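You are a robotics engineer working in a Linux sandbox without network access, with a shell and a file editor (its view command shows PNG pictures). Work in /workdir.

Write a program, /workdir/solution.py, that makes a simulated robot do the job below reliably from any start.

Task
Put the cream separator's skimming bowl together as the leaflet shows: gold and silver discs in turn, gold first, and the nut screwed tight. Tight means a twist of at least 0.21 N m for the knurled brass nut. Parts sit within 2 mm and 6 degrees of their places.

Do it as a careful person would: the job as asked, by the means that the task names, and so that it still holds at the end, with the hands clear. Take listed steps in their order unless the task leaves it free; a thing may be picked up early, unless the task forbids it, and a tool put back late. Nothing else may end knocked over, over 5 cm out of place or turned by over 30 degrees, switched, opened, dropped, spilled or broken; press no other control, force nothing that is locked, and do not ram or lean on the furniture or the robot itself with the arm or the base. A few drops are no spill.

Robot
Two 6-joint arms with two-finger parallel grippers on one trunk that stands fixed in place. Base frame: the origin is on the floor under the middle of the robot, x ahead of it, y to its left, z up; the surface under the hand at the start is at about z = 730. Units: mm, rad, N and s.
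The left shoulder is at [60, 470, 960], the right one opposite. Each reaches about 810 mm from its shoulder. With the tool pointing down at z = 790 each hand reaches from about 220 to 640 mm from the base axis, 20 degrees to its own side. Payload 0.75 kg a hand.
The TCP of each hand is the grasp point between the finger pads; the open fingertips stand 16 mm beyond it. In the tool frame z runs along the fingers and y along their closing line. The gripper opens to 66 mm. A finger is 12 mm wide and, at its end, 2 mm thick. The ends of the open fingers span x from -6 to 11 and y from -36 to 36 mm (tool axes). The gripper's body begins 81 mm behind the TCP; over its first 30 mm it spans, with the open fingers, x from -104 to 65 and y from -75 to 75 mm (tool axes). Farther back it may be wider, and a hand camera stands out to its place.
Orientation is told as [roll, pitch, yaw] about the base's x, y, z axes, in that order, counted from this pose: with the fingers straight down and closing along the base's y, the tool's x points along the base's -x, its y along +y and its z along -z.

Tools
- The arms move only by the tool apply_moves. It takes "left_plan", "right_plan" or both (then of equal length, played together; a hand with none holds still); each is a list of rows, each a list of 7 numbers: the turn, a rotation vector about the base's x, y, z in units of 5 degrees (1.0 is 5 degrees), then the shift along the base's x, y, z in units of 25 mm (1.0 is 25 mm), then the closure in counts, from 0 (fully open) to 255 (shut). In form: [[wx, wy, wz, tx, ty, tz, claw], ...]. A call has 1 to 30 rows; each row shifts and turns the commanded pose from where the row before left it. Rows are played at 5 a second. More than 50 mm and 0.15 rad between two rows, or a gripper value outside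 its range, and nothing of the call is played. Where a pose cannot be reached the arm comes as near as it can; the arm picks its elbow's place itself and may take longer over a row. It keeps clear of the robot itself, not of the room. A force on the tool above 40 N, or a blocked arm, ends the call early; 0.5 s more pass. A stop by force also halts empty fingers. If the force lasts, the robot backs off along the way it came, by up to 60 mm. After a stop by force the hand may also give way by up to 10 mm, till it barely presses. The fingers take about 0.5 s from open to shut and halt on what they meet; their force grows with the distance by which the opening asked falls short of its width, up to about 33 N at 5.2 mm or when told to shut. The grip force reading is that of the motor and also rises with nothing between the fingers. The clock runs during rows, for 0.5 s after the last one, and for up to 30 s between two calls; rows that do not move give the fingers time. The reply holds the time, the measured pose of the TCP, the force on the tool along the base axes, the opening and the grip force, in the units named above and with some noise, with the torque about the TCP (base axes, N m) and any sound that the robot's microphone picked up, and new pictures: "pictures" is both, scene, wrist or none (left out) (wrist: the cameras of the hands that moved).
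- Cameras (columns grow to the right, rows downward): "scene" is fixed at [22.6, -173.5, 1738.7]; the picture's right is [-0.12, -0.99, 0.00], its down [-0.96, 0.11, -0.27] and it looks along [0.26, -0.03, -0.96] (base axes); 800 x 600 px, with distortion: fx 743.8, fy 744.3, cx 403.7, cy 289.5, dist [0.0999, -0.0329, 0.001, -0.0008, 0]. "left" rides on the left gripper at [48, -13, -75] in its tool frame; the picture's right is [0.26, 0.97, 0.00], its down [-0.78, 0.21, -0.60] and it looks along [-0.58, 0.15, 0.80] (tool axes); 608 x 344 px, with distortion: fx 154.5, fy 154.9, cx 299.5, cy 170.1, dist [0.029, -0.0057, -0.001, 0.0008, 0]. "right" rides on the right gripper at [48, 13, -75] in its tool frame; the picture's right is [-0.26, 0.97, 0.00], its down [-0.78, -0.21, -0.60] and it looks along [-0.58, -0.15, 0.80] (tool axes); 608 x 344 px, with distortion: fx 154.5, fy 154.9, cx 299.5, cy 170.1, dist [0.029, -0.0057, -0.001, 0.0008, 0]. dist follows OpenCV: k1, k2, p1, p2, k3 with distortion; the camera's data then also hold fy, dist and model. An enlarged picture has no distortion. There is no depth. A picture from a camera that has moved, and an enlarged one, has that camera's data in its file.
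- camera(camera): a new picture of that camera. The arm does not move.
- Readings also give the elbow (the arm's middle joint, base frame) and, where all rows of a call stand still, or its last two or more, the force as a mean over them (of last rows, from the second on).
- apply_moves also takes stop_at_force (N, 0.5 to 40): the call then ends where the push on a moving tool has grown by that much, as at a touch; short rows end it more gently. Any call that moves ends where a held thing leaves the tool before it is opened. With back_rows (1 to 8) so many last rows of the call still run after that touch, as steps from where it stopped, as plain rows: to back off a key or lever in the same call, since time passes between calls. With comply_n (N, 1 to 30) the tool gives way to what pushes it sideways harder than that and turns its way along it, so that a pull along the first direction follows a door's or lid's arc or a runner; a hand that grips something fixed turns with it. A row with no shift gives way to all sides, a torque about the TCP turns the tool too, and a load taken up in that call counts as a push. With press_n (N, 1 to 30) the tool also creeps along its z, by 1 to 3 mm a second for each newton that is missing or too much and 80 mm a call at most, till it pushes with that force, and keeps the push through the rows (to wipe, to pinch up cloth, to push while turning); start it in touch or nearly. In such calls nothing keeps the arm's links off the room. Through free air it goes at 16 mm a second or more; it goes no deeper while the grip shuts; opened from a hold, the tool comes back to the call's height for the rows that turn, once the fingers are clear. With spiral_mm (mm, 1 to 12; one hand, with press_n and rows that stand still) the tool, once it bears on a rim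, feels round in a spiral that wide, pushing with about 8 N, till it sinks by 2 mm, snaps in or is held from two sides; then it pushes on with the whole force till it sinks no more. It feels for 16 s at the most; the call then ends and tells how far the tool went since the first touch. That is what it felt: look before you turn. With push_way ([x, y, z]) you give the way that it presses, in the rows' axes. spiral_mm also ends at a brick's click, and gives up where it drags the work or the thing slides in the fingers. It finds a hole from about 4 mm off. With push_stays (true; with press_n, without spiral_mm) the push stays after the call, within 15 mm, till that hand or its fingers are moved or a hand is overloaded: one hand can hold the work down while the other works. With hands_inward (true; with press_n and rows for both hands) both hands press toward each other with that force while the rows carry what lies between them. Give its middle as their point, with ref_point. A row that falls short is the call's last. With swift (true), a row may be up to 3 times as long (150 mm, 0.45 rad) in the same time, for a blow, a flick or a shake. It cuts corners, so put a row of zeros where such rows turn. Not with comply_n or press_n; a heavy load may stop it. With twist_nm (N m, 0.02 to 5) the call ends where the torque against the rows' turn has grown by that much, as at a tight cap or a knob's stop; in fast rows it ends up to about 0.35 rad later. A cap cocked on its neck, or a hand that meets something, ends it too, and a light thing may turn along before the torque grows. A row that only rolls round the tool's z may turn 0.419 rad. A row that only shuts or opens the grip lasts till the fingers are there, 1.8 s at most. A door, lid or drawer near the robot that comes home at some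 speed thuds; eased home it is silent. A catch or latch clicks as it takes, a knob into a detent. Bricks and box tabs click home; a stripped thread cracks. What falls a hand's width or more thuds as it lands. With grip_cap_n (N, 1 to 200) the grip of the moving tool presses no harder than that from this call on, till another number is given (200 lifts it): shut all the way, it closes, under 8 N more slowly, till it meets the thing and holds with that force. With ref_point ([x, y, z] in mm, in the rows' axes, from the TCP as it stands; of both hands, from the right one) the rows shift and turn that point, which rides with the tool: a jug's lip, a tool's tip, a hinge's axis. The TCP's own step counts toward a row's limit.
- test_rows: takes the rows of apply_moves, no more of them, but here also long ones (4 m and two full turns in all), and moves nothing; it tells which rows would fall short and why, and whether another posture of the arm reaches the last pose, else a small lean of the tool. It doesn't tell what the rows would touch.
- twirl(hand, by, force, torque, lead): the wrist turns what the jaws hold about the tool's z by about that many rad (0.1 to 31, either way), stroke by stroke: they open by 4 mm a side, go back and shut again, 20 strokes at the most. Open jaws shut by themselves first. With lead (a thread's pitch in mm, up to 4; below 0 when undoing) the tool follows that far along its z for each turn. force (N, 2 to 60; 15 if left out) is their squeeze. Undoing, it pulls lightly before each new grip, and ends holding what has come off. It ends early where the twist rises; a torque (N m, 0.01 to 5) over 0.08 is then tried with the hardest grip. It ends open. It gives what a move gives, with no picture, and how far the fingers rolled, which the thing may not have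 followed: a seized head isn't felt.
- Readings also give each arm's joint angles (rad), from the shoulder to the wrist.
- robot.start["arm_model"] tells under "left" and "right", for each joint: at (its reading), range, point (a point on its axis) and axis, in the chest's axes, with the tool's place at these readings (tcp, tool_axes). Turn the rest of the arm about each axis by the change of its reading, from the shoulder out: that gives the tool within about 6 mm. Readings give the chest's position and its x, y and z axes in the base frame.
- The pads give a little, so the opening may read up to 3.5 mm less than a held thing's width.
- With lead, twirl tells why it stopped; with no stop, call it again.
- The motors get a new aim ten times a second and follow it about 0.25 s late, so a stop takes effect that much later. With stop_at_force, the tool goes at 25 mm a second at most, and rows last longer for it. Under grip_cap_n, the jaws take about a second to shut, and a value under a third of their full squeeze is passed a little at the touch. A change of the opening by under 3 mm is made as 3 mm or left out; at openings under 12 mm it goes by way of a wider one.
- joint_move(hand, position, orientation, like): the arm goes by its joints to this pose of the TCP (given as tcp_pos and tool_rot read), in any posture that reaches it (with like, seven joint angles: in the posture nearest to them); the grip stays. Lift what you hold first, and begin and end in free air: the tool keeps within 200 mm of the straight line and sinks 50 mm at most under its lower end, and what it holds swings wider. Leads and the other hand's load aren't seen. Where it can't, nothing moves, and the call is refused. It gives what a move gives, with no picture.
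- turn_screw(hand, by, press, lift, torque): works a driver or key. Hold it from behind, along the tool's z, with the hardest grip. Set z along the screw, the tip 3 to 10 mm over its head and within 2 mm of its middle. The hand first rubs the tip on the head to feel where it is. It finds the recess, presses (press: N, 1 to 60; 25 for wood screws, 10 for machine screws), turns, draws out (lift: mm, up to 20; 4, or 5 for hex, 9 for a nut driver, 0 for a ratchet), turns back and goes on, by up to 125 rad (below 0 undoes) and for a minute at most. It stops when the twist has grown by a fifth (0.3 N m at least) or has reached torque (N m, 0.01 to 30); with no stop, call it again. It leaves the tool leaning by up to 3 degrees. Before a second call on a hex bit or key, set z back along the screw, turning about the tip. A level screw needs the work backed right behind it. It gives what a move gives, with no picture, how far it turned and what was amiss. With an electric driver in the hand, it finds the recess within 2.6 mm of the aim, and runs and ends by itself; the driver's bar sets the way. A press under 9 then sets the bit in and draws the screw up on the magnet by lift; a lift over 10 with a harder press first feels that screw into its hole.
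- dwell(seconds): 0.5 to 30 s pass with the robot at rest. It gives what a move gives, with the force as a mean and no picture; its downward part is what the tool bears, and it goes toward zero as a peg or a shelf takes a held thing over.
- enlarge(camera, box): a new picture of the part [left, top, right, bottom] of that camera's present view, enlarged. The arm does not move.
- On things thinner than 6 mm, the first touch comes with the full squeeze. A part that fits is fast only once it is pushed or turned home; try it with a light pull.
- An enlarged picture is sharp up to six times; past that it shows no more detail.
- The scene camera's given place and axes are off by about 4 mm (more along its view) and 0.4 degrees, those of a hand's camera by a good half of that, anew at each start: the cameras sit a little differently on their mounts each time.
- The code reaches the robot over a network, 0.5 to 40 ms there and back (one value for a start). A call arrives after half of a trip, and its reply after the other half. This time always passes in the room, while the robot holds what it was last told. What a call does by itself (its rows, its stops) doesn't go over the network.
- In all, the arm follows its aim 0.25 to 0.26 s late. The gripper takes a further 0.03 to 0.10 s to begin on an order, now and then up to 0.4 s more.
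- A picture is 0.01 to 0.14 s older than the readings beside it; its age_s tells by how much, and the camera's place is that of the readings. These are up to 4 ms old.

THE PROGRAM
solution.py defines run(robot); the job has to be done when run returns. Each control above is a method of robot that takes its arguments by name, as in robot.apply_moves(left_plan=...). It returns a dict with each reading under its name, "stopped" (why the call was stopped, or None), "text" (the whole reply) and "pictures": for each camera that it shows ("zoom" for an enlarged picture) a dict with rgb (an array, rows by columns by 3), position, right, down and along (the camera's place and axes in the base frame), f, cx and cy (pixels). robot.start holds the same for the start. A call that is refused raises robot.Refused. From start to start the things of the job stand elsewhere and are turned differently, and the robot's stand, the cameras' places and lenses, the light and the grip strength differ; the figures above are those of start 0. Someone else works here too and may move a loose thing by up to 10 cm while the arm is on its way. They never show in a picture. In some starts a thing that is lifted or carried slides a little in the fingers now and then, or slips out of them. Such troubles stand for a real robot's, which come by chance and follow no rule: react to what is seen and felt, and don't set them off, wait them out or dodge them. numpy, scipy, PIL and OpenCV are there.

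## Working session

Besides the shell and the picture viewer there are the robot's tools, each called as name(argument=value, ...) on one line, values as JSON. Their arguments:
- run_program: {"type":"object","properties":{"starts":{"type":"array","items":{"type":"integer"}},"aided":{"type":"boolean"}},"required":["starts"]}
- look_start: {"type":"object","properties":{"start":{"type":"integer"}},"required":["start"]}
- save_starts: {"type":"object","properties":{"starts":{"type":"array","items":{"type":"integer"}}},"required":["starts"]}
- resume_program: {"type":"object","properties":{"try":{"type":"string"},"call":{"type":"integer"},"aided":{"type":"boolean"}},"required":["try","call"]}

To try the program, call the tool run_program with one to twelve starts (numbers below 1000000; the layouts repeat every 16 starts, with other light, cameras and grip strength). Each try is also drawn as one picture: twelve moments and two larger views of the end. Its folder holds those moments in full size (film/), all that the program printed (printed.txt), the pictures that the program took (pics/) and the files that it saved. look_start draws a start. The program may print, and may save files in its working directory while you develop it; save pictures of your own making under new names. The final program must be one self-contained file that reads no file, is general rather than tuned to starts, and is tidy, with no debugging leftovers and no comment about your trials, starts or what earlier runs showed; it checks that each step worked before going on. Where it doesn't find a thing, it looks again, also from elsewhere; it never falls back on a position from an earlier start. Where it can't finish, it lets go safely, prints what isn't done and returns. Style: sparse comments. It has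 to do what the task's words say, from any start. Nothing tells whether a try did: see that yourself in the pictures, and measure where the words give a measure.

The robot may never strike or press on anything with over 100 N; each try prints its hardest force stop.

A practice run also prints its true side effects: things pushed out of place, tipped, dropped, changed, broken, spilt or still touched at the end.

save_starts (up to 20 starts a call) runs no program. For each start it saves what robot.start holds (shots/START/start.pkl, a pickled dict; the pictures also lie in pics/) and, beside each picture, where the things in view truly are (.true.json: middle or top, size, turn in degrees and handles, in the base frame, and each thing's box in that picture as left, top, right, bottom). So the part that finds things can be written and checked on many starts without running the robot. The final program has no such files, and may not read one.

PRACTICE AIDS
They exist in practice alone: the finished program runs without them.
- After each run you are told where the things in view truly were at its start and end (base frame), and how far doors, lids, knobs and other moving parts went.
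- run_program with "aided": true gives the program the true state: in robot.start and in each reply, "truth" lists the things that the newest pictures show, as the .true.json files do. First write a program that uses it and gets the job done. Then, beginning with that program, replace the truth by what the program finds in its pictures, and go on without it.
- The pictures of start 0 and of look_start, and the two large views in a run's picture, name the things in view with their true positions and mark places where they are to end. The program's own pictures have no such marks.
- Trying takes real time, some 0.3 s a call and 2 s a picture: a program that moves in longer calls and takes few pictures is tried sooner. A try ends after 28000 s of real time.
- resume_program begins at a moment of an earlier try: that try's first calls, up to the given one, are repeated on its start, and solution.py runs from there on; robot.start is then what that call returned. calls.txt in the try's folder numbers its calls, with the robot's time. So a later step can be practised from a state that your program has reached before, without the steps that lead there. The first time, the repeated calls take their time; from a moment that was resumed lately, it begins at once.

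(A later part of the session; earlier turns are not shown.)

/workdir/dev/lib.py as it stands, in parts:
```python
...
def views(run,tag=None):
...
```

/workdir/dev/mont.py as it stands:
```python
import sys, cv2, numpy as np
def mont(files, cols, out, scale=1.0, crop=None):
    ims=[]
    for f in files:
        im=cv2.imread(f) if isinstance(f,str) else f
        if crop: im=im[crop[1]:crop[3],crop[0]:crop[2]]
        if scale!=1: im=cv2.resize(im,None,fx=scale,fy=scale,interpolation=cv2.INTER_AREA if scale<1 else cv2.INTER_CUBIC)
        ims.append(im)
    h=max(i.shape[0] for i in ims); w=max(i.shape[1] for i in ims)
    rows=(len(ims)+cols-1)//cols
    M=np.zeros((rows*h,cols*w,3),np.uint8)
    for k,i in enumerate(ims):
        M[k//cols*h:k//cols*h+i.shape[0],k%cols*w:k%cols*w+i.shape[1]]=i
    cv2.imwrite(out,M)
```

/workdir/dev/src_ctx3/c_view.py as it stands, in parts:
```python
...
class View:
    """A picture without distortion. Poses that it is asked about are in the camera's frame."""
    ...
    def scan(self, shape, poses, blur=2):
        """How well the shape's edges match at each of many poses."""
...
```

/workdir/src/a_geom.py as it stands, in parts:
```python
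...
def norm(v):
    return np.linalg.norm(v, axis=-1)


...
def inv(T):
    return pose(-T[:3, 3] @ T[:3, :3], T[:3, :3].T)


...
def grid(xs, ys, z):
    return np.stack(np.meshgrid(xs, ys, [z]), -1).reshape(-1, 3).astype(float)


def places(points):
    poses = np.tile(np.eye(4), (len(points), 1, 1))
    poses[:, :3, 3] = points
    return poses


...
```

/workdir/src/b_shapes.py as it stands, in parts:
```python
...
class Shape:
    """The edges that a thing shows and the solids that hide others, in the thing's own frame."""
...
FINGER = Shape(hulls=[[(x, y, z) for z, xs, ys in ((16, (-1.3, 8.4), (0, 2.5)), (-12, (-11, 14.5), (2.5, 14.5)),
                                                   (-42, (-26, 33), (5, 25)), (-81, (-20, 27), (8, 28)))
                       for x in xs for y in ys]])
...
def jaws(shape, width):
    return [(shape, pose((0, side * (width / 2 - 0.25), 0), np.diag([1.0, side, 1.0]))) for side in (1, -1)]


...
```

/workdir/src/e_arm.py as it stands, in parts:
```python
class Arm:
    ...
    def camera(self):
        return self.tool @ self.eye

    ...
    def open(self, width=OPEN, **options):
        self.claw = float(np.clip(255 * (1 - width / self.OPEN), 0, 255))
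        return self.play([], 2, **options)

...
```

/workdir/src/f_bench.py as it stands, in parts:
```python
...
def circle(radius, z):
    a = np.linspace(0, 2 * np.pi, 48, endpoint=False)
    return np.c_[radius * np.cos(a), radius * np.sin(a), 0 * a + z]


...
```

```bash
cd /workdir; sed -n 57,238p src/f_bench.py
```

```text
        rests = [pose(PEG_SEAT * Z)], [np.eye(4)], tipped(14, 37, 4)
        self.discs, self.pegs = [Part(name, DISC, (0, 0, 0.8), (3.5, 0, 12.5), 56, 22, rests) for name in DISCS], []

    def posts(self, skip):
        """Upright cylinders round what stands on the bench: x, y, top, radius."""
        posts = [(0, 0, HOLDER_TOP, 45), (50, -135, 20, 42)]
        for part in self.loose + self.discs:
            if part.W is not None and part not in skip:
                for r0, z0, r1, z1 in part.shape.frusta:
                    for k in (0, 0.5):
                        radius = max(r0 + k * (r1 - r0), r0 + (k + 0.5) * (r1 - r0))
                        posts.append((*apply(part.W, (0, 0, z0 + (k + 0.5) * (z1 - z0))), radius))
        return np.array(posts)

    def room(self, tool, width=Arm.OPEN, skip=()):
        """The gap between the gripper and the nearest thing."""
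        finger = self.FINGERS + [0, width / 2, 0, 0]
        balls = np.vstack([self.BODY, finger, finger * [1, -1, 1, 1]])
        x, y, z = apply(tool, balls[:, :3]).T
        leaflet = np.max([(115 + 0.55 * z - x) / 1.14, y - 215, -235 - y, z - 275], 0)
        posts = self.posts(skip)
        beside = np.hypot(x - posts[:, :1], y - posts[:, 1:2]) - posts[:, 3:]
        above = z - posts[:, 2:3]
        gaps = np.where((beside > 0) & (above > 0), np.hypot(beside, above), np.maximum(beside, above))
        gaps = np.minimum(gaps.min(0), leaflet) - balls[:, 3]
        return min(gaps.min(), (z - balls[:, 3])[:len(self.BODY)].min() - 10)

    def choose(self, arm, options, width=Arm.OPEN, skip=()):
        """The cheapest of (cost, tool poses, ...) that is in reach, with a penalty for little room."""
        best, chosen = np.inf, None
        for option in sorted(options, key=lambda option: option[0]):
            cost, poses = option[:2]
            if cost >= best:
                break
            gap = min(self.room(T, width, skip) for T in poses)
            cost += 0.25 * max(0, 14 - gap) + 2 * max(0, 4 - gap)
            cost += 3 * sum(any(norm(unstep(inv(T) @ bad) * [1, 1, 1, 80, 80, 80]) < 45 for T in poses) for bad in arm.mishaps)
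            cost += 0.03 * max(0, 210 - min(norm((T[:3, 3] - arm.shoulder)[:2]) for T in poses))
            if cost < best and gap > -3 and all(arm.posture(T) is not None for T in poses):
                best, chosen = cost, option
        if chosen is None:
            raise NoWay('the %s hand finds no way there' % arm.side)
        return chosen

    def lookout(self, arm, place, distance, yaw=None, tilt=15 * DEG):
        """Goes to where the camera has a free view of the place, as near to this yaw and tilt as can be."""
        yaw, options = arm.bearing(place) if yaw is None else yaw, []
        for more_yaw, more_tilt in itertools.product(np.arange(-90, 91, 15) * DEG, np.arange(-30, 41, 10) * DEG):
            T = hand((0, 0, 0), yaw + more_yaw, tilt + more_tilt)
            T[:3, 3] = place - T[:3, :3] @ (arm.eye[:3, 3] + distance * unit(np.array([-0.12, 0, 1])))
            T[2, 3] = max(T[2, 3], self.HIGH - 15)
            options.append((abs(more_yaw) + 1.5 * abs(more_tilt), [T]))
        arm.travel(self.choose(arm, options)[1][0], self.HIGH)

    def park(self, arm):
        bearing = 0.3 if arm is self.left else -0.1
        out = 300 * np.array([np.cos(bearing), -np.sin(bearing), 0])
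        goal = hand((*(arm.shoulder + out)[:2], 250), -bearing)
        if norm(goal[:3, 3] - arm.tool[:3, 3]) > 20:
            arm.travel(goal, self.HIGH + 20)

    # ---- the holder

    def spot_holder(self, arm, middle):
        """Looks for the blue holder round this place, and makes it the arm's origin."""
        if arm.eye is arm.mount:
            arm.aim_camera()
        view = arm.view(middle + grid([-110, 110], [-150, 150], 0), 0)
        cells = middle + grid(np.arange(-200, 200, 3.0), np.arange(-260, 260, 3.0), 0)
        points = apply(inv(view.camera), cells[:, None] + grid([-18, 18], [-18, 18], HOLDER_TOP))
        seen = view.within(view.project(points)).all(1)
        colours = np.log(view.colours(points[seen]) + 8)
        blue = colours[..., 2] - colours[..., 0]
        blue = np.sort(blue - np.median(blue), 1)[:, 1]
        cells = cells[seen][np.argsort(-blue)[:min(900, (blue > 0.12).sum())]]
        if len(cells):
            poses = np.array([standing(*cell, yaw) for cell in cells for yaw in np.arange(-30, 31, 5) * DEG])
            W = poses[np.argmax(view.scan(HOLDER, inv(view.camera) @ poses, 3))]
            fit = arm.find(alone(HOLDER), W, [5, 5, 12, 0.06, 0.06, 0.06], 12)
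            if fit.match > 0.5:
                arm.adopt(fit.W)
                arm.learn(fit)
                return True
        return False

    def calibrate_right(self):
        arm = self.right
        for x, y in (380, -180), (330, -330), (330, -50), (430, -250):
            arm.travel(arm.base @ hand((x, y, TABLE + 250)), 250)
            if self.spot_holder(arm, apply(arm.base, (x + 40, y, TABLE))):
                self.left.adopt(self.left.base @ standing(*arm.state[8:]))
                return self.calibrate(arm, [(210, -40, 0), (210, 40, 20), (210, 0, -15), (230, -20, 35), (200, 10, 0)])
        raise Trouble('the holder was not found')

    def calibrate_left(self):
        arm = self.left
        for yaw in 0, 15, -15:
            self.lookout(arm, 12 * Z, 320, arm.bearing(np.zeros(3)) + yaw * DEG, 35 * DEG)
            if self.spot_holder(arm, np.zeros(3)):
                return self.calibrate(arm, [(300, -30, 35), (300, 30, 35), (350, 0, 45), (300, 0, 25)])
        raise Trouble('the left camera cannot find the holder')

    def calibrate(self, arm, views):
        """Looks at the holder from several sides."""
        good = 0
        for distance, yaw, tilt in views:
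            self.lookout(arm, 12 * Z, distance, arm.bearing(np.zeros(3)) + yaw * DEG, tilt * DEG)
            if arm.eye is arm.mount:
                arm.aim_camera()
            fit = arm.find(alone(HOLDER), np.eye(4), arm.spread(), 8)
            if fit.match > 0.5:
                arm.learn(fit)
                good += 1
        if good < 2:
            raise Trouble('the %s camera cannot make out the holder' % arm.side)

    # ---- the parts

    def sightings(self, view, shape, rests, count=5):
        """Fits of a shape that rests in one of these ways somewhere in the view, the best first."""
        xs, ys = np.arange(-260, 330, 3.0), np.arange(-560, 460, 3.0)
        cells, back, many = grid(xs, ys, 0), inv(view.camera), len(rests) > 9
        view.blinds = view.blinds[:2] + [(LEAFLET, back)]
        inside = np.flatnonzero(view.free(apply(back, cells + 12 * Z)))
        best = np.zeros((len(ys), len(xs)))
        for rest in rests[::7 if many else 1]:
            scores = view.scan(shape, back @ places(cells[inside]) @ rest, 3 if many else 2)
            best.flat[inside] = np.maximum(best.flat[inside], scores)
        peaks = np.flatnonzero((best == cv2.dilate(best, np.ones((9, 9)))) & (best > 0.12))
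        near, fits = np.arange(-3, 4) * (2.0 if many else 1.0), []
        for k in peaks[np.argsort(-best.flat[peaks])][:count]:
            poses = back @ (places(cells[k] + grid(near, near, 0))[:, None] @ np.array(rests)).reshape(-1, 4, 4)
            tip = 0.04 if many else 0.015
            fit = view.locate(alone(shape), poses[np.argmax(view.scan(shape, poses))], [1.5, 1.5, 2.5, tip, tip, 0.01], 2)
            fit.W, fit.view = view.camera @ fit.M, view
            fit.match *= min(1, view.share(shape, fit.M) / 0.75)
            fits.append(fit)
        return sorted(fits, key=lambda fit: -fit.match)

    def scout(self, arm, spots, wanted):
        """Looks at these places in turn until the wanted parts are found. Those not found are left without a pose."""
        seen, found = [], {}
        others = [np.zeros(2)] + [part.W[:2, 3] for part in self.loose + self.discs if part.W is not None and part not in wanted]
        for count, spot in enumerate(spots):
            spot = np.array([*spot[:2], 15.0])
            try:
                self.lookout(arm, spot, 330, 0.0 if arm is self.right else None, 20 * DEG)
            except NoWay:
                continue
            view = arm.view(spot + grid([-115, 110], [-140, 140], 0), 0)
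            for part in {part.shape: part for part in wanted}.values():
                for rests in part.rests:
                    if any(other.shape is part.shape and found.get(other, UNSEEN).match < 0.7 for other in wanted):
                        fits = self.sightings(view, part.shape, rests, 12 if part.shape is DISC else 5)
                        seen += [(colour_name(part, fit), fit) for fit in fits if fit.match > (0.55 if part.shape is DISC else 0.42)]
            taken, found = list(others), {}
            for name, fit in sorted(seen, key=lambda item: -item[1].match):
                part = next((part for part in wanted if part.name == name and part not in found), None)
                if part and norm(taken - fit.W[:2, 3]).min() > 36:
                    taken.append(fit.W[:2, 3])
                    found[part] = fit
            if all(found.get(part, UNSEEN).match > (0.7 if count < 3 else 0.55) for part in wanted):
                break
        for part in wanted:
            part.W = found[part].W if part in found else None
        say('SCOUT', arm.side, count + 1, *['%s %s %.2f;' % (p.name[:4], np.r_[f.W[:3, 3], lean(f.W) / DEG].round().astype(int), f.match) for p, f in found.items()])


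def circle(radius, z):
    a = np.linspace(0, 2 * np.pi, 48, endpoint=False)
    return np.c_[radius * np.cos(a), radius * np.sin(a), 0 * a + z]


def colour_name(part, fit):
    """What the fitted thing is, going by its colour too."""
    if part.shape is RING:
        red, green, _ = fit.view.colour(apply(fit.M, circle(31.7, 3)))
        return part.name if red > 1.5 * green else None
    if part.shape is DISC:
        red, _, blue = fit.view.colour(apply(fit.M, circle(21, 8))) + 10
        return 'gold disc' if red > 1.7 * blue else 'silver disc'
    return part.name
```

```bash
cd /workdir; ls runs/042_start39/film | head -20; grep -n "LEAFLET\|^DISC \|^DISC=\|SPINDLE_TOP\|^PEG\|^HOOD\|^CONE" src/b_shapes.py | cut -c1-260; python3 - <<'EOF'
from PIL import Image
import glob
a=sorted(glob.glob('runs/042_start39/film/*'))[-1]; b=sorted(glob.glob('runs/042_start35/film/*'))[-1]
print(a,b,Image.open(a).size)
EOF
python3 - <<'EOF'
import json,glob
for s in (7,3):
  for t in json.load(open(glob.glob('/workdir/shots/%d/pics/*scene.true.json'%s)[0])):
    if 'leaf' in t['name'] or 'stand' in t['name'] or 'holder' in t['name']: print(s,{k:v for k,v in t.items()})
EOF
```

```text
00_0s.png
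01_32s.png
02_60s.png
03_125s.png
04_186s.png
05_234s.png
06_291s.png
07_360s.png
08_445s.png
09_579s.png
10_717s.png
11_853s.png
84:HOLDER_TOP, FOOT_SEAT, RING_SEAT, HOOD_SEAT, BOSS_TOP, TUBE_TOP, SPINDLE_TOP = 25.0, 14.0, 31.0, 35.0, 39.0, 94.0, 113.0
98:DISC = Shape([(28, 0), (28, 1.5), (15, 14.3)], [(28, 0.9), (15, 14.3), (10.35, 14.3)])
99:CONE = Shape([(28, 0), (28, 1.2), (13, 14.2), (13, 26.2)], [(28, 0.6), (13, 14.2), (13, 26.2), (10.35, 26.2)])
100:HOOD = Shape([(33.5, 0), (33.5, 38.2), (18, 54.1), (18, 67)], [(33.5, 38.2), (18, 54.1), (18, 67), (6.35, 67)])
103:PEG = Shape([(13, 8), (13, 34), (9.3, 34), (9.3, 38), (7.5, 40)], [(13, 8), (13, 34), (9.3, 38), (7.5, 40)])
104:LEAFLET = Shape(hulls=[[(122 + 0.55 * z + d, y, z) for y in (-225, 205) for z in (0, 260) for d in (0, 60)]])
runs/042_start39/film/11_853s.png runs/042_start35/film/11_4535s.png (640, 400)Traceback (most recent call last):
  File "<stdin>", line 4, in <module>
TypeError: string indices must be integers, not 'str'
```

View /workdir/runs/042_start35/film.png

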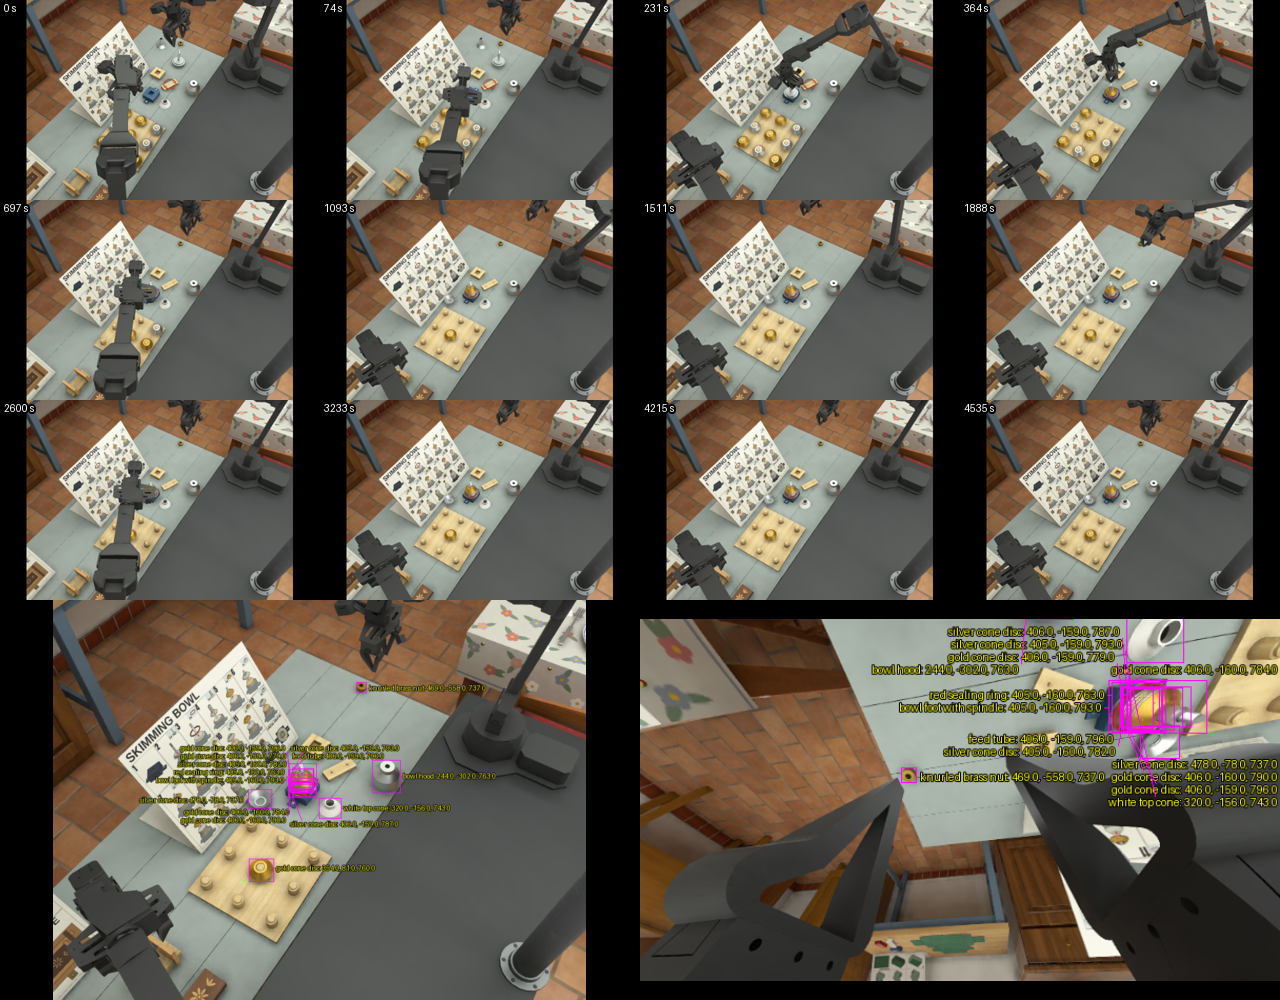

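```bash
cd /workdir; python3 - <<'EOF'
import pickle,glob,numpy as np,cv2,json
V=pickle.load(open('runs/042_start35/views.pkl','rb'))[0]
pics=sorted(glob.glob('runs/042_start35/pics/*zoom*.png')+glob.glob('runs/042_start35/pics/*zoom*.jpg'))
print(len(V),len(pics),pics[:2],pics[-1:])
out=[]
for i,v in enumerate(V):
    if 420<v['call']<460:
        P=np.linalg.inv(v['camera'])@np.array([73,82,7,1.]); u=v['centre']+v['f']*P[:2]/P[2]
        if P[2]>0 and 30<u[0]<580 and 30<u[1]<320: print(i,v['call'],v['side'],u.round(),round(P[2]))
EOF
```

```text
397 397 ['runs/042_start35/pics/004_zoom.png', 'runs/042_start35/pics/005_zoom.png'] ['runs/042_start35/pics/998_zoom.png']
134 426 left [352. 289.] 366
137 432 left [232. 282.] 369
139 437 right [431. 253.] 342
140 439 right [540.  68.] 244
```

View /workdir/runs/042_start39/film/11_853s.png

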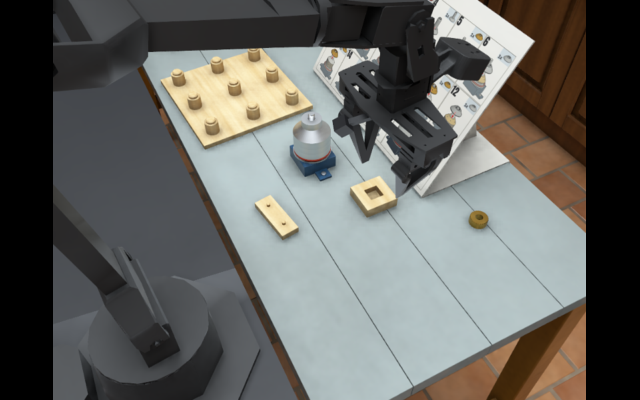

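```bash
cd /workdir; python3 - <<'EOF'
import pickle,glob,numpy as np,cv2,json,os
V=pickle.load(open('runs/042_start35/views.pkl','rb'))[0]
pics=sorted(glob.glob('runs/042_start35/pics/*zoom*.png'),key=lambda p:int(os.path.basename(p).split('_')[0]))
out=[]
for i in (134,137,139,140):
    v=V[i]; P=np.linalg.inv(v['camera'])@np.array([73,82,7,1.]); u=(v['centre']+v['f']*P[:2]/P[2]).astype(int)
    im=cv2.copyMakeBorder(cv2.imread(pics[i]),80,80,80,80,0)
    out.append(cv2.resize(im[u[1]+80-60:u[1]+80+60,u[0]+80-70:u[0]+80+70],None,fx=2,fy=2,interpolation=cv2.INTER_CUBIC))
cv2.imwrite('dev/m0.png',np.hstack(out))
for s in range(16):
  d=json.load(open(glob.glob('/workdir/shots/%d/pics/*scene.true.json'%s)[0]))
  T=d if isinstance(d,list) else next(v for v in d.values() if isinstance(v,list))
  if s==7: print([t['name'] for t in T if 'disc' not in t['name']])
EOF
```

```text
['bowl foot with spindle', 'red sealing ring', 'feed tube', 'white top cone', 'bowl hood', 'knurled brass nut', 'pegged draining board']
```

View /workdir/dev/m0.png

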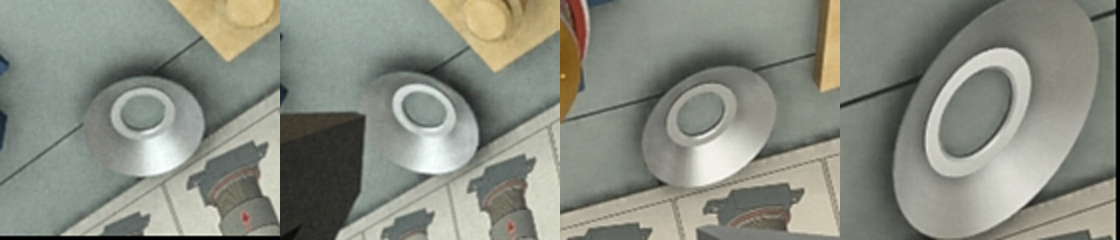

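```bash
cd /workdir
cat > dev/leaf.py <<'EOF'
import pickle,glob,numpy as np,cv2,os,sys
def load(run):
    V=pickle.load(open(run+'/views.pkl','rb'))[0]
    return V,sorted(glob.glob(run+'/pics/*zoom*.png'),key=lambda p:int(os.path.basename(p).split('_')[0]))
def proj(v,P):
    P=(np.c_[P,np.ones(len(P))]@np.linalg.inv(v['camera']).T)[:,:3]; return v['centre']+v['f']*P[:,:2]/P[:,2:],P[:,2]
if __name__=='__main__':
  out=[]
  for run in sys.argv[2:]:
    V,pics=load('runs/'+run); y=float(sys.argv[1]); n=0
    for i,v in enumerate(V[:45]):
        u,d=proj(v,np.array([[122,y,0],[160,y,70]]))
        if (d>0).all() and (u>20).all() and (u[:,0]<590).all() and (u[:,1]<335).all() and n<1 and i>7:
            im=cv2.imread(pics[i]); n+=1
            for yy,c in ((y,(0,0,255)),(y-np.sign(y)*20,(0,255,0)),(y-np.sign(y)*40,(255,0,0))):
                u,_=proj(v,np.array([[122+.55*z,yy,z] for z in range(0,200,10)]+[[x,yy,0] for x in range(122,260,10)]))
                for p in u: cv2.circle(im,tuple(np.int32(p)),1,c,-1)
            cv2.putText(im,run,(4,14),0,.5,(0,255,255)); out.append(cv2.resize(im,(456,260)))
  while len(out)%3: out.append(out[0]*0)
  cv2.imwrite('dev/m0.png',np.vstack([np.hstack(out[k:k+3]) for k in range(0,len(out),3)]))
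EOF
python3 dev/leaf.py -225 042_start39 042_start35 042_start36 042_start37 042_start42 042_start46; grep -c "left the tool" runs/0{25,28,30,42}*/log.txt | grep -v ":0"
```

```text
runs/025_start10/log.txt:2
runs/025_start9/log.txt:2
runs/028_start10/log.txt:2
runs/030_start31/log.txt:4
runs/042_start35/log.txt:2
```

View /workdir/dev/m0.png

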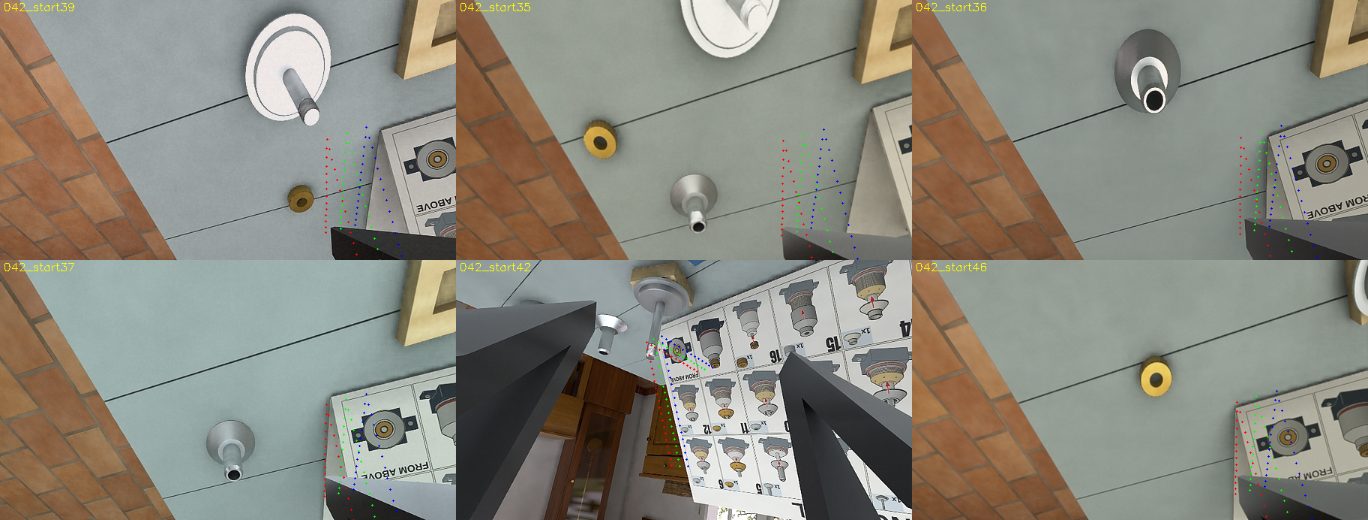

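```bash
cd /workdir; cat src/b_shapes.py | cut -c1-220 | sed -n 1,119p; cat src/c_view.py | cut -c1-200
```

```text
# ---------------------------------------------------------------- shapes

class Shape:
    """The edges that a thing shows and the solids that hide others, in the thing's own frame."""

    def __init__(self, profile=(), rims=(), bars=(), hulls=(), pitch=3.0):
        self.frusta = np.array([(*a, *b) for a, b in zip(profile, profile[1:]) if b[1] > a[1]], float).reshape(-1, 4)
        self.round = not bars
        self.hulls = [np.unique(ConvexHull(h).equations.round(6), axis=0) for h in hulls]
        points, ways = [np.zeros((0, 3))], [np.zeros((0, 3))]
        for r, z, *middle in rims:
            a = np.linspace(0, 2 * np.pi, int(22 + 1.6 * r), endpoint=False)
            points.append(np.c_[r * np.cos(a), r * np.sin(a), 0 * a + z] + [*(middle or (0, 0)), 0])
            ways.append(np.c_[-np.sin(a), np.cos(a), 0 * a])
        for a, b in bars:
            p, w = self.bar(np.array(a, float), np.array(b, float), pitch)
            points.append(p)
            ways.append(w)
        self.points, self.ways = np.vstack(points), np.vstack(ways)

    @staticmethod
    def bar(a, b, pitch=3.0):
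        n = int(max(2, norm(b - a) / pitch))
        return a + (np.arange(n)[:, None] + 0.5) / n * (b - a), np.tile(unit(b - a), (n, 1))

    def edges(self, eye):
        points, ways = [self.points], [self.ways]
        for r0, z0, r1, z1 in self.frusta:
            c = (r0 + (r1 - r0) * (eye[2] - z0) / (z1 - z0)) / max(norm(eye[:2]), 1e-6)
            if abs(c) < 0.97 and z1 - z0 > 5:
                for a in heading(eye) + np.arccos(c) * np.array([1, -1]):
                    out = np.array([np.cos(a), np.sin(a), 0])
                    p, w = self.bar(r0 * out + z0 * Z, r1 * out + z1 * Z)
                    points.append(p)
                    ways.append(w)
        return np.vstack(points), np.vstack(ways)

    def hides(self, points, eye, grow):
        d = eye - points
        d[np.abs(d[:, 2]) < 1e-6, 2] = 1e-6
        hidden = np.zeros(len(points), bool)
        for r0, z0, r1, z1 in self.frusta:
            ta, tb = (z0 - min(grow, 0.05) - points[:, 2]) / d[:, 2], (z1 + min(grow, 0.05) - points[:, 2]) / d[:, 2]
            lo, hi = np.maximum(np.minimum(ta, tb), 0), np.minimum(np.maximum(ta, tb), 1)
            slope = (r1 - r0) / (z1 - z0)
            r, dr = r0 + grow + slope * (points[:, 2] - z0), slope * d[:, 2]
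            a = (d[:, :2] ** 2).sum(1) - dr ** 2
            b = (points[:, :2] * d[:, :2]).sum(1) - r * dr
            c = (points[:, :2] ** 2).sum(1) - r ** 2
            for t in (lo, hi, np.clip(-b / np.maximum(a, 1e-9), lo, hi)):
                hidden |= (lo < hi) & (a * t * t + 2 * b * t + c < 0)
        for planes in self.hulls:
            gap, rate = points @ planes[:, :3].T + planes[:, 3] - grow, d @ planes[:, :3].T
            t = -gap / np.where(np.abs(rate) < 1e-9, 1e-9, rate)
            enter, leave = np.where(rate < -1e-9, t, 0).max(1), np.where(rate >= -1e-9, t, 1).min(1)
            hidden |= np.maximum(enter, 0) < np.minimum(leave, 1)
        return hidden


class Hoop(Shape):
    """A ring with a rounded square section, of which only the outline is used."""

    def __init__(self, radius, half, corner):
        super().__init__(rims=[(radius, half)])
        self.flat, self.corner = half - corner, corner

    def edges(self, eye):
        across, out = unit(np.cross(self.ways, eye - self.points)), np.cross(self.ways, Z)
        side = np.tanh(8 * (across * out).sum(1))[:, None] * out + np.tanh(8 * across[:, 2:]) * Z
        side = self.corner * across + self.flat * side
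        return np.vstack([self.points + side, self.points - side]), np.vstack([self.ways, self.ways])


def box(x, y, z0, z1):
    return list(itertools.product((-x, x), (-y, y), (z0, z1)))


def frame(x, y, z):
    corners = [(-x, -y, z), (x, -y, z), (x, y, z), (-x, y, z)]
    return list(zip(corners, corners[1:] + corners[:1]))


# Heights above the bench.
HOLDER_TOP, FOOT_SEAT, RING_SEAT, HOOD_SEAT, BOSS_TOP, TUBE_TOP, SPINDLE_TOP = 25.0, 14.0, 31.0, 35.0, 39.0, 94.0, 113.0
NUT_START, NUT_SEAT, PEG_SEAT, PEG_TOP, DISC_PITCH = 111.0, 102.0, 22.5, 40.0, 2.9

HOLDER = Shape(rims=[(4.3, 7, 0, 44.3), (4.3, 7, 0, -44.3)],
               bars=frame(31.8, 31.8, HOLDER_TOP) + frame(32, 32, 0) + frame(12, 12, HOLDER_TOP) + frame(11.8, 54.1, 4.7),
               hulls=[box(31.8, 31.8, 0, HOLDER_TOP), box(11.8, 54.1, 0, 4.7)])
FOOT = Shape([(35, 14), (35, 17), (28.5, 17), (28.5, 23.5), (27.4, 25), (5.8, 25), (5.8, 97.5), (4.9, 99)],
             [(35, 14), (35, 17), (28.5, 17), (27.4, 25), (5.8, 25), (4.9, 99)])
SPIGOT = Shape(bars=frame(10.5, 10.5, 0.3) + frame(10.7, 10.7, 11.8)
               + [((x, y, 1), (x, y, 11.8)) for x, y, _ in box(10.5, 10.5, 0, 0)[::2]],
               hulls=[box(10.5, 10.5, 0.3, 14)], pitch=1.0)
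RING = Hoop(31.65, 2.05, 0.6)
TUBE = Shape([(28, 0), (28, 1), (15, 14), (9.9, 14), (9.9, 51.5), (8, 55)],
             [(28, 0.5), (15, 14), (9.9, 14), (9.9, 51.5), (8, 55), (6.3, 55)])
DISC = Shape([(28, 0), (28, 1.5), (15, 14.3)], [(28, 0.9), (15, 14.3), (10.35, 14.3)])
CONE = Shape([(28, 0), (28, 1.2), (13, 14.2), (13, 26.2)], [(28, 0.6), (13, 14.2), (13, 26.2), (10.35, 26.2)])
HOOD = Shape([(33.5, 0), (33.5, 38.2), (18, 54.1), (18, 67)], [(33.5, 38.2), (18, 54.1), (18, 67), (6.35, 67)])
NUT = Shape([(14.8, 0), (14.8, 12.5), (14.1, 14)], [(14.8, 0.5), (14.1, 14), (6.2, 14)])
RING_REST = Shape(bars=frame(44, 16, 0), hulls=[box(44, 16, -12, 0)])
PEG = Shape([(13, 8), (13, 34), (9.3, 34), (9.3, 38), (7.5, 40)], [(13, 8), (13, 34), (9.3, 38), (7.5, 40)])
LEAFLET = Shape(hulls=[[(122 + 0.55 * z + d, y, z) for y in (-225, 205) for z in (0, 260) for d in (0, 60)]])
FINGER = Shape(hulls=[[(x, y, z) for z, xs, ys in ((16, (-1.3, 8.4), (0, 2.5)), (-12, (-11, 14.5), (2.5, 14.5)),
                                                   (-42, (-26, 33), (5, 25)), (-81, (-20, 27), (8, 28)))
                       for x in xs for y in ys]])
FINGERTIP = Shape(bars=[((8.4, 0, 16), (-1.3, 0, 16)), ((8.4, 2.2, 16), (14.1, 14.5, -12)), ((-1.3, 0, 16), (-14.8, 3.7, -22))],
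                  pitch=1.2)


def jaws(shape, width):
    return [(shape, pose((0, side * (width / 2 - 0.25), 0), np.diag([1.0, side, 1.0]))) for side in (1, -1)]


def alone(shape):
    return [(shape, np.eye(4))]


# ---------------------------------------------------------------- pictures

def camera_pose(picture):
    return pose(picture['position'], rot(rotvec(np.array([picture['right'], picture['down'], picture['along']]).T)))


class View:
    """A picture without distortion. Poses that it is asked about are in the camera's frame."""

    def __init__(self, picture, camera, blinds=()):
        self.rgb = np.asarray(picture['rgb'], np.float32)
        self.f, self.centre = picture['f'], np.array([picture['cx'], picture['cy']])
        self.size = np.array(self.rgb.shape[1::-1])
        self.smooth = cv2.GaussianBlur(self.rgb, (0, 0), 0.8)
        self.camera, self.blinds = camera, list(blinds)
        self.fields = {}
        slope = norm(self.smooth[:, 1:] - self.smooth[:, :-1])
        self.grain = float(np.clip(np.percentile(slope, 45), 0.5, 3))

    def project(self, points):
        return self.centre + self.f * points[..., :2] / np.maximum(points[..., 2:], 1)

    def ray(self, pixels):
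        xy = (np.asarray(pixels, float) - self.centre) / self.f
        return np.concatenate([xy, np.ones_like(xy[..., :1])], -1)

    def within(self, pixels, margin=3):
        return ((pixels > margin) & (pixels < self.size - 1 - margin)).all(-1)

    def free(self, points):
        """Which points (camera frame) are in the picture and not behind the fingers or their load."""
        seen = self.within(self.project(points)) & (points[:, 2] > 10)
        for shape, T in self.blinds:
            back = inv(T)
            seen &= ~shape.hides(apply(back, points), back[:3, 3], 1.0)
        return seen

    @staticmethod
    def sample(image, pixels):
        pixels = pixels.astype(np.float32)
        return cv2.remap(image, pixels[..., 0], pixels[..., 1], cv2.INTER_LINEAR, borderMode=cv2.BORDER_REPLICATE)

    def colour(self, points):
        points = points[self.free(points)]
        return np.median(self.sample(self.smooth, self.project(points)[None])[0], 0) if len(points) else np.full(3, np.nan)

    def colours(self, points):
        return self.sample(self.smooth, self.project(points))

    def field(self, blur):
        """Edge directions as doubled angles, with strong edges saturated."""
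        if blur not in self.fields:
            image = cv2.GaussianBlur(self.rgb, (0, 0), max(0.6, 0.4 * blur))
            gx, gy = cv2.Scharr(image, -1, 1, 0) / 32, cv2.Scharr(image, -1, 0, 1) / 32
            a, b, c = (gx * gx).sum(2), (gy * gy).sum(2), (gx * gy).sum(2)
            J = np.dstack([a - b, 2 * c]) / (a + b + (3.5 * self.grain / max(1, 0.4 * blur)) ** 2)[..., None]
            self.fields[blur] = cv2.GaussianBlur(J, (0, 0), 0.6 * blur)
        return self.fields[blur]

    def outline(self, group, M):
        """Visible edge points and their directions, for a list of (shape, pose) whose frame is at M."""
        eye = inv(M)[:3, 3]
        edges = [(T, *shape.edges(apply(inv(T), eye))) for shape, T in group]
        points = np.vstack([apply(T, p) for T, p, _ in edges])
        ways = np.vstack([w @ T[:3, :3].T for T, _, w in edges])
        seen = self.free(apply(M, points))
        for shape, T in group:
            back = inv(T)
            seen &= ~shape.hides(apply(back, points), apply(back, eye), -0.25)
        return points[seen], ways[seen]

    def share(self, shape, M):
        """How much of the shape is in plain view."""
        return self.free(apply(M, shape.points)).mean()

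    def normals(self, M, points, ways):
        pixels = self.project(apply(M, points))
        along = unit(self.project(apply(M, points + 0.1 * ways)) - pixels)
        return pixels, np.stack([along[..., 1], -along[..., 0]], -1)

    def probe(self, pixels, normals, reach):
        """Offset to the likeliest edge along each normal, and that edge's strength from 0 to 1."""
        s = np.arange(-np.ceil(reach) - 1.5, np.ceil(reach) + 1.6, 0.5)
        line = pixels[:, None] + s[None, :, None] * normals[:, None]
        side = normals[:, None, ::-1] * [1, -1]
        rows = [self.sample(self.smooth, line + k * side) for k in (-1.2, 0, 1.2)]
        mean = sum(rows) / 3
        g, s = norm(mean[:, 2:] - mean[:, :-2]), s[1:-1]
        skew = norm(rows[2] - rows[0])[:, 1:-1] / 2.4
        left, mid, right = g[:, :-2], g[:, 1:-1], g[:, 2:]
        peak = (mid >= left) & (mid > right) & (mid > 2 * skew[:, 1:-1])
        strength = peak * mid ** 2 / (mid ** 2 + (3 * self.grain) ** 2)
        k = np.argmax(strength * mid ** 0.25 * np.exp(-0.7 * (s[1:-1] / reach) ** 2), 1)
        i = np.arange(len(k))
        bend = np.minimum(left[i, k] - 2 * mid[i, k] + right[i, k], -1e-6)
        return s[1:-1][k] + 0.25 * np.clip((left[i, k] - right[i, k]) / bend, -2, 2), strength[i, k]

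    def refine(self, group, M, prior, spread, reach):
        """Pulls pose M onto the edges; the prior pose holds with this spread (mm and rad, thing's axes)."""
        scale = self.f / max(M[2, 3], 30)
        fine = max(1.0, 0.3 * scale)
        weight = np.diag(1 / np.asarray(spread, float) ** 2)
        for reach in np.geomspace(max(reach, 2 * fine), 1.5 * fine, 6):
            points, ways = self.outline(group, M)
            if len(points) < 12:
                return Fit(M, np.zeros((6, 6)), 0.0, 0)
            pixels, normals = self.normals(M, points, ways)
            offset, strength = self.probe(pixels, normals, reach)
            P = apply(M, points)
            pull = np.c_[normals, -(normals * P[:, :2]).sum(1) / P[:, 2]] * (self.f / P[:, 2:]) @ M[:3, :3]
            J = np.c_[pull, np.cross(points, pull)]
            x, off_prior = np.zeros(6), unstep(inv(M) @ prior)
            for _ in range(4):
                w = strength / (1 + ((offset - J @ x) / (0.45 * reach)) ** 2) ** 2 / (1.2 * reach) ** 2
                info = J.T @ (J * w[:, None])
                x = np.linalg.solve(info + weight, J.T @ (w * offset) + weight @ off_prior)
            M = M @ step(x)
        near = strength * np.exp(-0.5 * ((offset - J @ x) / (0.7 * fine)) ** 2)
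        return Fit(M, info, float(near.mean()), len(points))

    def scan(self, shape, poses, blur=2):
        """How well the shape's edges match at each of many poses."""
        grid = np.stack(np.meshgrid(*(np.arange(0, n, 8) for n in self.size)), -1)
        clear = self.free(300 * self.ray(np.clip(grid, 4, None)).reshape(-1, 3)).reshape(grid.shape[:2])
        clear = cv2.resize(clear.astype(np.float32), tuple(self.size), interpolation=cv2.INTER_NEAREST)
        field = np.pad(np.dstack([self.field(blur) * clear[..., None], clear])[1:-1, 1:-1], ((1, 1), (1, 1), (0, 0)))
        R, t = poses[:, :3, :3], poses[:, :3, 3]
        eyes = -np.einsum('nji,nj->ni', R, t)
        if shape.round:
            c, s = unit(eyes[:, :2]).T[:, :, None]
            R = np.stack([c * R[..., 0] + s * R[..., 1], c * R[..., 1] - s * R[..., 0], R[..., 2]], -1)
            eyes = -np.einsum('nji,nj->ni', R, t)
        keys = np.round(unit(eyes) * 9) @ [1, 32, 1024]
        keys[~self.within(self.project(t), -20) | (t[:, 2] < 40)] = np.nan
        scores = np.zeros(len(poses))
        for key in np.unique(keys[np.isfinite(keys)]):
            k = np.flatnonzero(keys == key)
            eye = eyes[k].mean(0)
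            points, ways = shape.edges(eye)
            seen = np.flatnonzero(~shape.hides(points, eye, -0.25))[::max(1, len(points) // 90)]
            for k in np.array_split(k, len(k) // 4000 + 1):
                P, V = points[seen] @ R[k].transpose(0, 2, 1) + t[k, None], ways[seen] @ R[k].transpose(0, 2, 1)
                a, b = unit(V[..., :2] * P[..., 2:] - P[..., :2] * V[..., 2:]).transpose(2, 0, 1)
                J = self.sample(field, self.project(P))
                scores[k] = (J[..., 0] * (b * b - a * a) - J[..., 1] * 2 * a * b).sum(1) / np.maximum(J[..., 2].sum(1), 0.8 * len(seen))
        return scores

    def locate(self, group, M, spread, tries=3):
        """Searches round pose M for the best match of the edges, then refines it."""
        spread = np.asarray(spread, float)
        points, ways = self.outline(group, M)
        if len(points) < 12:
            return Fit(M, np.zeros((6, 6)), 0.0, 0)
        every = max(1, len(points) // 110)
        points, ways = points[::every], ways[::every]
        middle = points.mean(0)
        depth = apply(M, middle)[2]
        scale = self.f / depth
        span = 2.2 * spread[:3].max() * scale
        blur = int(np.clip(round(span / 11), 1, 6))
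        grid = np.arange(-np.ceil(span / blur), np.ceil(span / blur) + 1) * blur
        shifts = np.stack(np.meshgrid(grid, grid), -1).reshape(-1, 2)
        shifts = shifts[norm(shifts) <= span + blur]
        field, found = self.field(blur), []
        size = norm(points - middle).max()
        count = int(np.clip(4 * tries * size * scale * (spread[3:].max() + spread[2] / depth) / blur, 1, 16 * tries))
        for draw in 4 * ((0.5 + np.arange(count)[:, None] * 1.1673 ** -np.arange(1.0, 5)) % 1 - 0.5):
            turned = M @ pose(middle) @ step(np.r_[0, 0, 0, draw[:3] * spread[3:]]) @ pose(-middle)
            guess = shifted(turned, unit(apply(M, middle)) * draw[3] * spread[2])
            pixels, n = self.normals(guess, points, ways)
            J = self.sample(field, shifts[:, None] + pixels[None])
            score = (J[..., 0] @ (n[:, 0] ** 2 - n[:, 1] ** 2) + J[..., 1] @ (2 * n[:, 0] * n[:, 1])) / len(points)
            score *= 1 - 0.15 * (norm(shifts) / span) ** 2
            best = np.argmax(score)
            found.append((score[best], shifted(guess, np.r_[shifts[best] / scale, 0])))
        found.sort(key=lambda item: -item[0])
        fits = [self.refine(group, guess, M, spread, 1.6 * blur + 1) for _, guess in found[:tries]]
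        return max(fits, key=lambda fit: fit.match)


class Fit:
    def __init__(self, M, info, match, count):
        self.M, self.info, self.match, self.count = M, info, match, count


UNSEEN = Fit(np.eye(4), np.zeros((6, 6)), 0.0, 0)
```

```bash
cd /workdir; cat dev/lib.py | head -30; python3 - <<'EOF'
import cv2,numpy as np
ims=[cv2.imread('shots/%d/pics/000_scene.png'%s) for s in (7,3,5,10,0,12)]
for s,i in zip((7,3,5,10,0,12),ims): cv2.putText(i,str(s),(10,30),0,1,(0,255,255),2)
ims=[cv2.resize(i,(480,360),interpolation=cv2.INTER_AREA) for i in ims]
cv2.imwrite('dev/m0.png',np.vstack([np.hstack(ims[:3]),np.hstack(ims[3:])]))
EOF
```

```text
import glob, pickle, sys, time
sys.path.insert(0,'/workdir/dev')
exec(compile(''.join(open(_f).read() for _f in sorted(glob.glob('/workdir/src/[a-y]_*.py'))),'src','exec'))
from mont import mont
np.set_printoptions(precision=2,suppress=True,linewidth=170)
def campose(q): 
    R=np.array([q['right'],q['down'],q['along']]).T; u,_,v=np.linalg.svd(R); return pose(q['position'],u@v)
def toolpose(r,h): return pose(r[h+'_tcp_pos'],Rotation.from_euler('xyz',r[h+'_tool_rot']).as_matrix()@DOWN)
def oldview(l):
    q,r,h=l[3],l[4],l[1]
    C=campose(q); T=toolpose(r,h); E=inv(C)@T; w=r[h+'_gripper_width']
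    v=View(q,C,[(FINGER,E@pose((0,s*w/2,0),np.diag([1,s,1.]))) for s in (1,-1)])
    v.cam,v.tool,v.q,v.width=C,T,np.array(r[h+'_joint angles']),w
    return v
def draw(v,group,M,im=None,col=(255,0,255),text=None):
    if im is None: im=np.ascontiguousarray(v.rgb[...,::-1].astype('u1'))
    p,_=v.outline(group,M)
    for u in v.project(apply(M,p)): cv2.circle(im,tuple(np.int32(u*16)),13,col,-1,cv2.LINE_AA,4)
    if text: cv2.putText(im,text,(4,14),0,0.5,(0,255,255),1,cv2.LINE_AA)
    return im
def pics(run):
    st,L=pickle.load(open(f'/workdir/runs/{run}/log.pkl','rb'))
    return st,L,[l for l in L if l[0]=='pic']
def views(run,tag=None):
    run=sorted(glob.glob('/workdir/runs/'+run+'*'))[-1]
    V,tr,keep=pickle.load(open(run+'/views.pkl','rb')); F=sorted(glob.glob(run+'/pics/*_zoom.png'),key=lambda f:int(f.split('/')[-1].split('_')[0])); out=[]
    assert len(F)>=len(V) or 1
    for d,f in zip(V,F):
        if tag is None or d['tag']==tag:
            v=View(dict(rgb=cv2.imread(f)[...,::-1],f=d['f'],cx=d['centre'][0],cy=d['centre'][1]),d['camera'],[(s,inv(d['eye'])@T) for s,T in jaws(FINGER,d['width'])])
```

View /workdir/dev/m0.png

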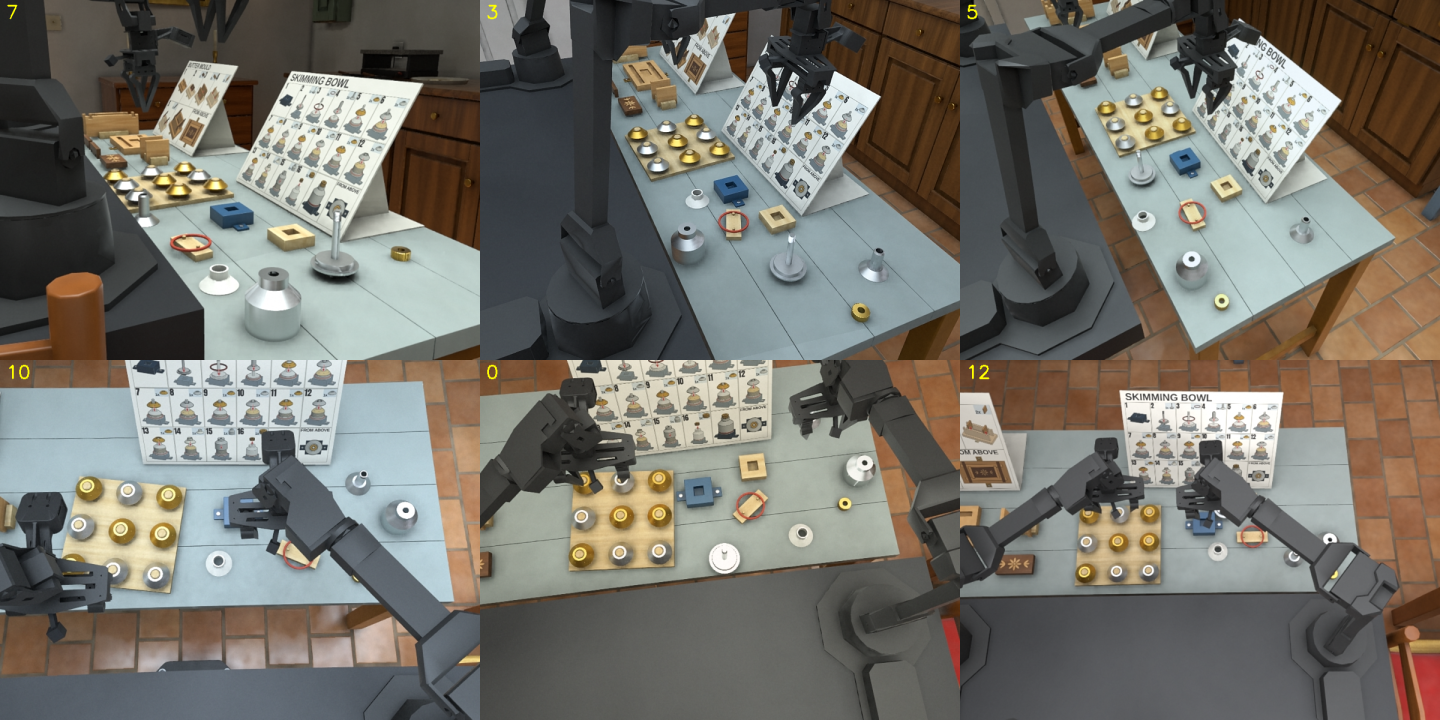

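```bash
cd /workdir; cat > dev/leaf2.py <<'EOF'
from lib import *
import os
def lv(run,n=40):
    V=pickle.load(open(run+'/views.pkl','rb'))[0]; F=sorted(glob.glob(run+'/pics/*_zoom.png'),key=lambda f:int(f.split('/')[-1].split('_')[0]))
    for d,f in list(zip(V,F))[:n]:
        if d['side']!='right': break
        v=View(dict(rgb=cv2.imread(f)[...,::-1],f=d['f'],cx=d['centre'][0],cy=d['centre'][1]),d['camera'],[(s,inv(d['eye'])@T) for s,T in jaws(FINGER,d['width'])]); v.d=d
        yield v
if __name__=='__main__':
  ims=[]
  for run in sorted(glob.glob('/workdir/runs/042*')+glob.glob('/workdir/runs/030*')):
    vs=[v for v in lv(run) if v.camera[2,3]>280][-6:]
    best=None
    for slope in (0.5,0.55,0.6,0.65,0.7):
        S=Shape(bars=[((0,0,1),(0,90,1)),((0,0,0),(slope*130,0,130)),((0,0,1),(100,0,1))])
        cells=grid(np.arange(85,145,1.5),np.arange(-260,-120,1.5),0)
        sc=sum(np.maximum(v.scan(S,inv(v.camera)@places(cells),2),0) for v in vs)
        k=np.argmax(sc)
        if best is None or sc[k]>best[0]: best=(sc[k],slope,cells[k],sc[norm(cells-cells[k])>15].max())
    print(run[-11:],len(vs),'%.2f'%best[0],best[1],best[2],'%.2f'%best[3])
EOF
cd dev; time python3 leaf2.py
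```

```text
030_start16 6 1.30 0.55 [ 124. -191.    0.] 0.80
030_start17 6 1.14 0.5 [ 130. -224.    0.] 0.80
030_start18 6 1.23 0.5 [ 124. -260.    0.] 0.87
030_start24 6 1.27 0.5 [ 112.  -258.5    0. ] 0.87
030_start25 6 0.54 0.6 [ 122.5 -129.5    0. ] 0.51
030_start27 6 1.81 0.55 [ 130.  -237.5    0. ] 1.14
030_start28 6 0.49 0.5 [ 113.5 -204.5    0. ] 0.45
030_start29 6 1.30 0.5 [ 110.5 -203.     0. ] 0.73
030_start30 6 1.26 0.5 [ 125.5 -230.     0. ] 0.80
030_start31 6 1.21 0.55 [ 119.5 -165.5    0. ] 0.76
042_start32 6 1.16 0.5 [ 121. -191.    0.] 0.79
042_start35 6 1.21 0.5 [ 110.5 -143.     0. ] 0.68
042_start36 6 1.20 0.5 [ 122.5 -198.5    0. ] 0.73
042_start37 6 1.26 0.5 [ 113.5 -224.     0. ] 0.74
042_start38 6 1.19 0.5 [ 109. -152.    0.] 0.64
042_start39 6 1.24 0.55 [ 125.5 -171.5    0. ] 0.71
042_start42 6 0.53 0.5 [ 112.  -210.5    0. ] 0.52
042_start46 6 1.35 0.5 [ 124.  -228.5    0. ] 0.86
real	0m18.056s
user	0m17.680s
sys	0m0.409s
```

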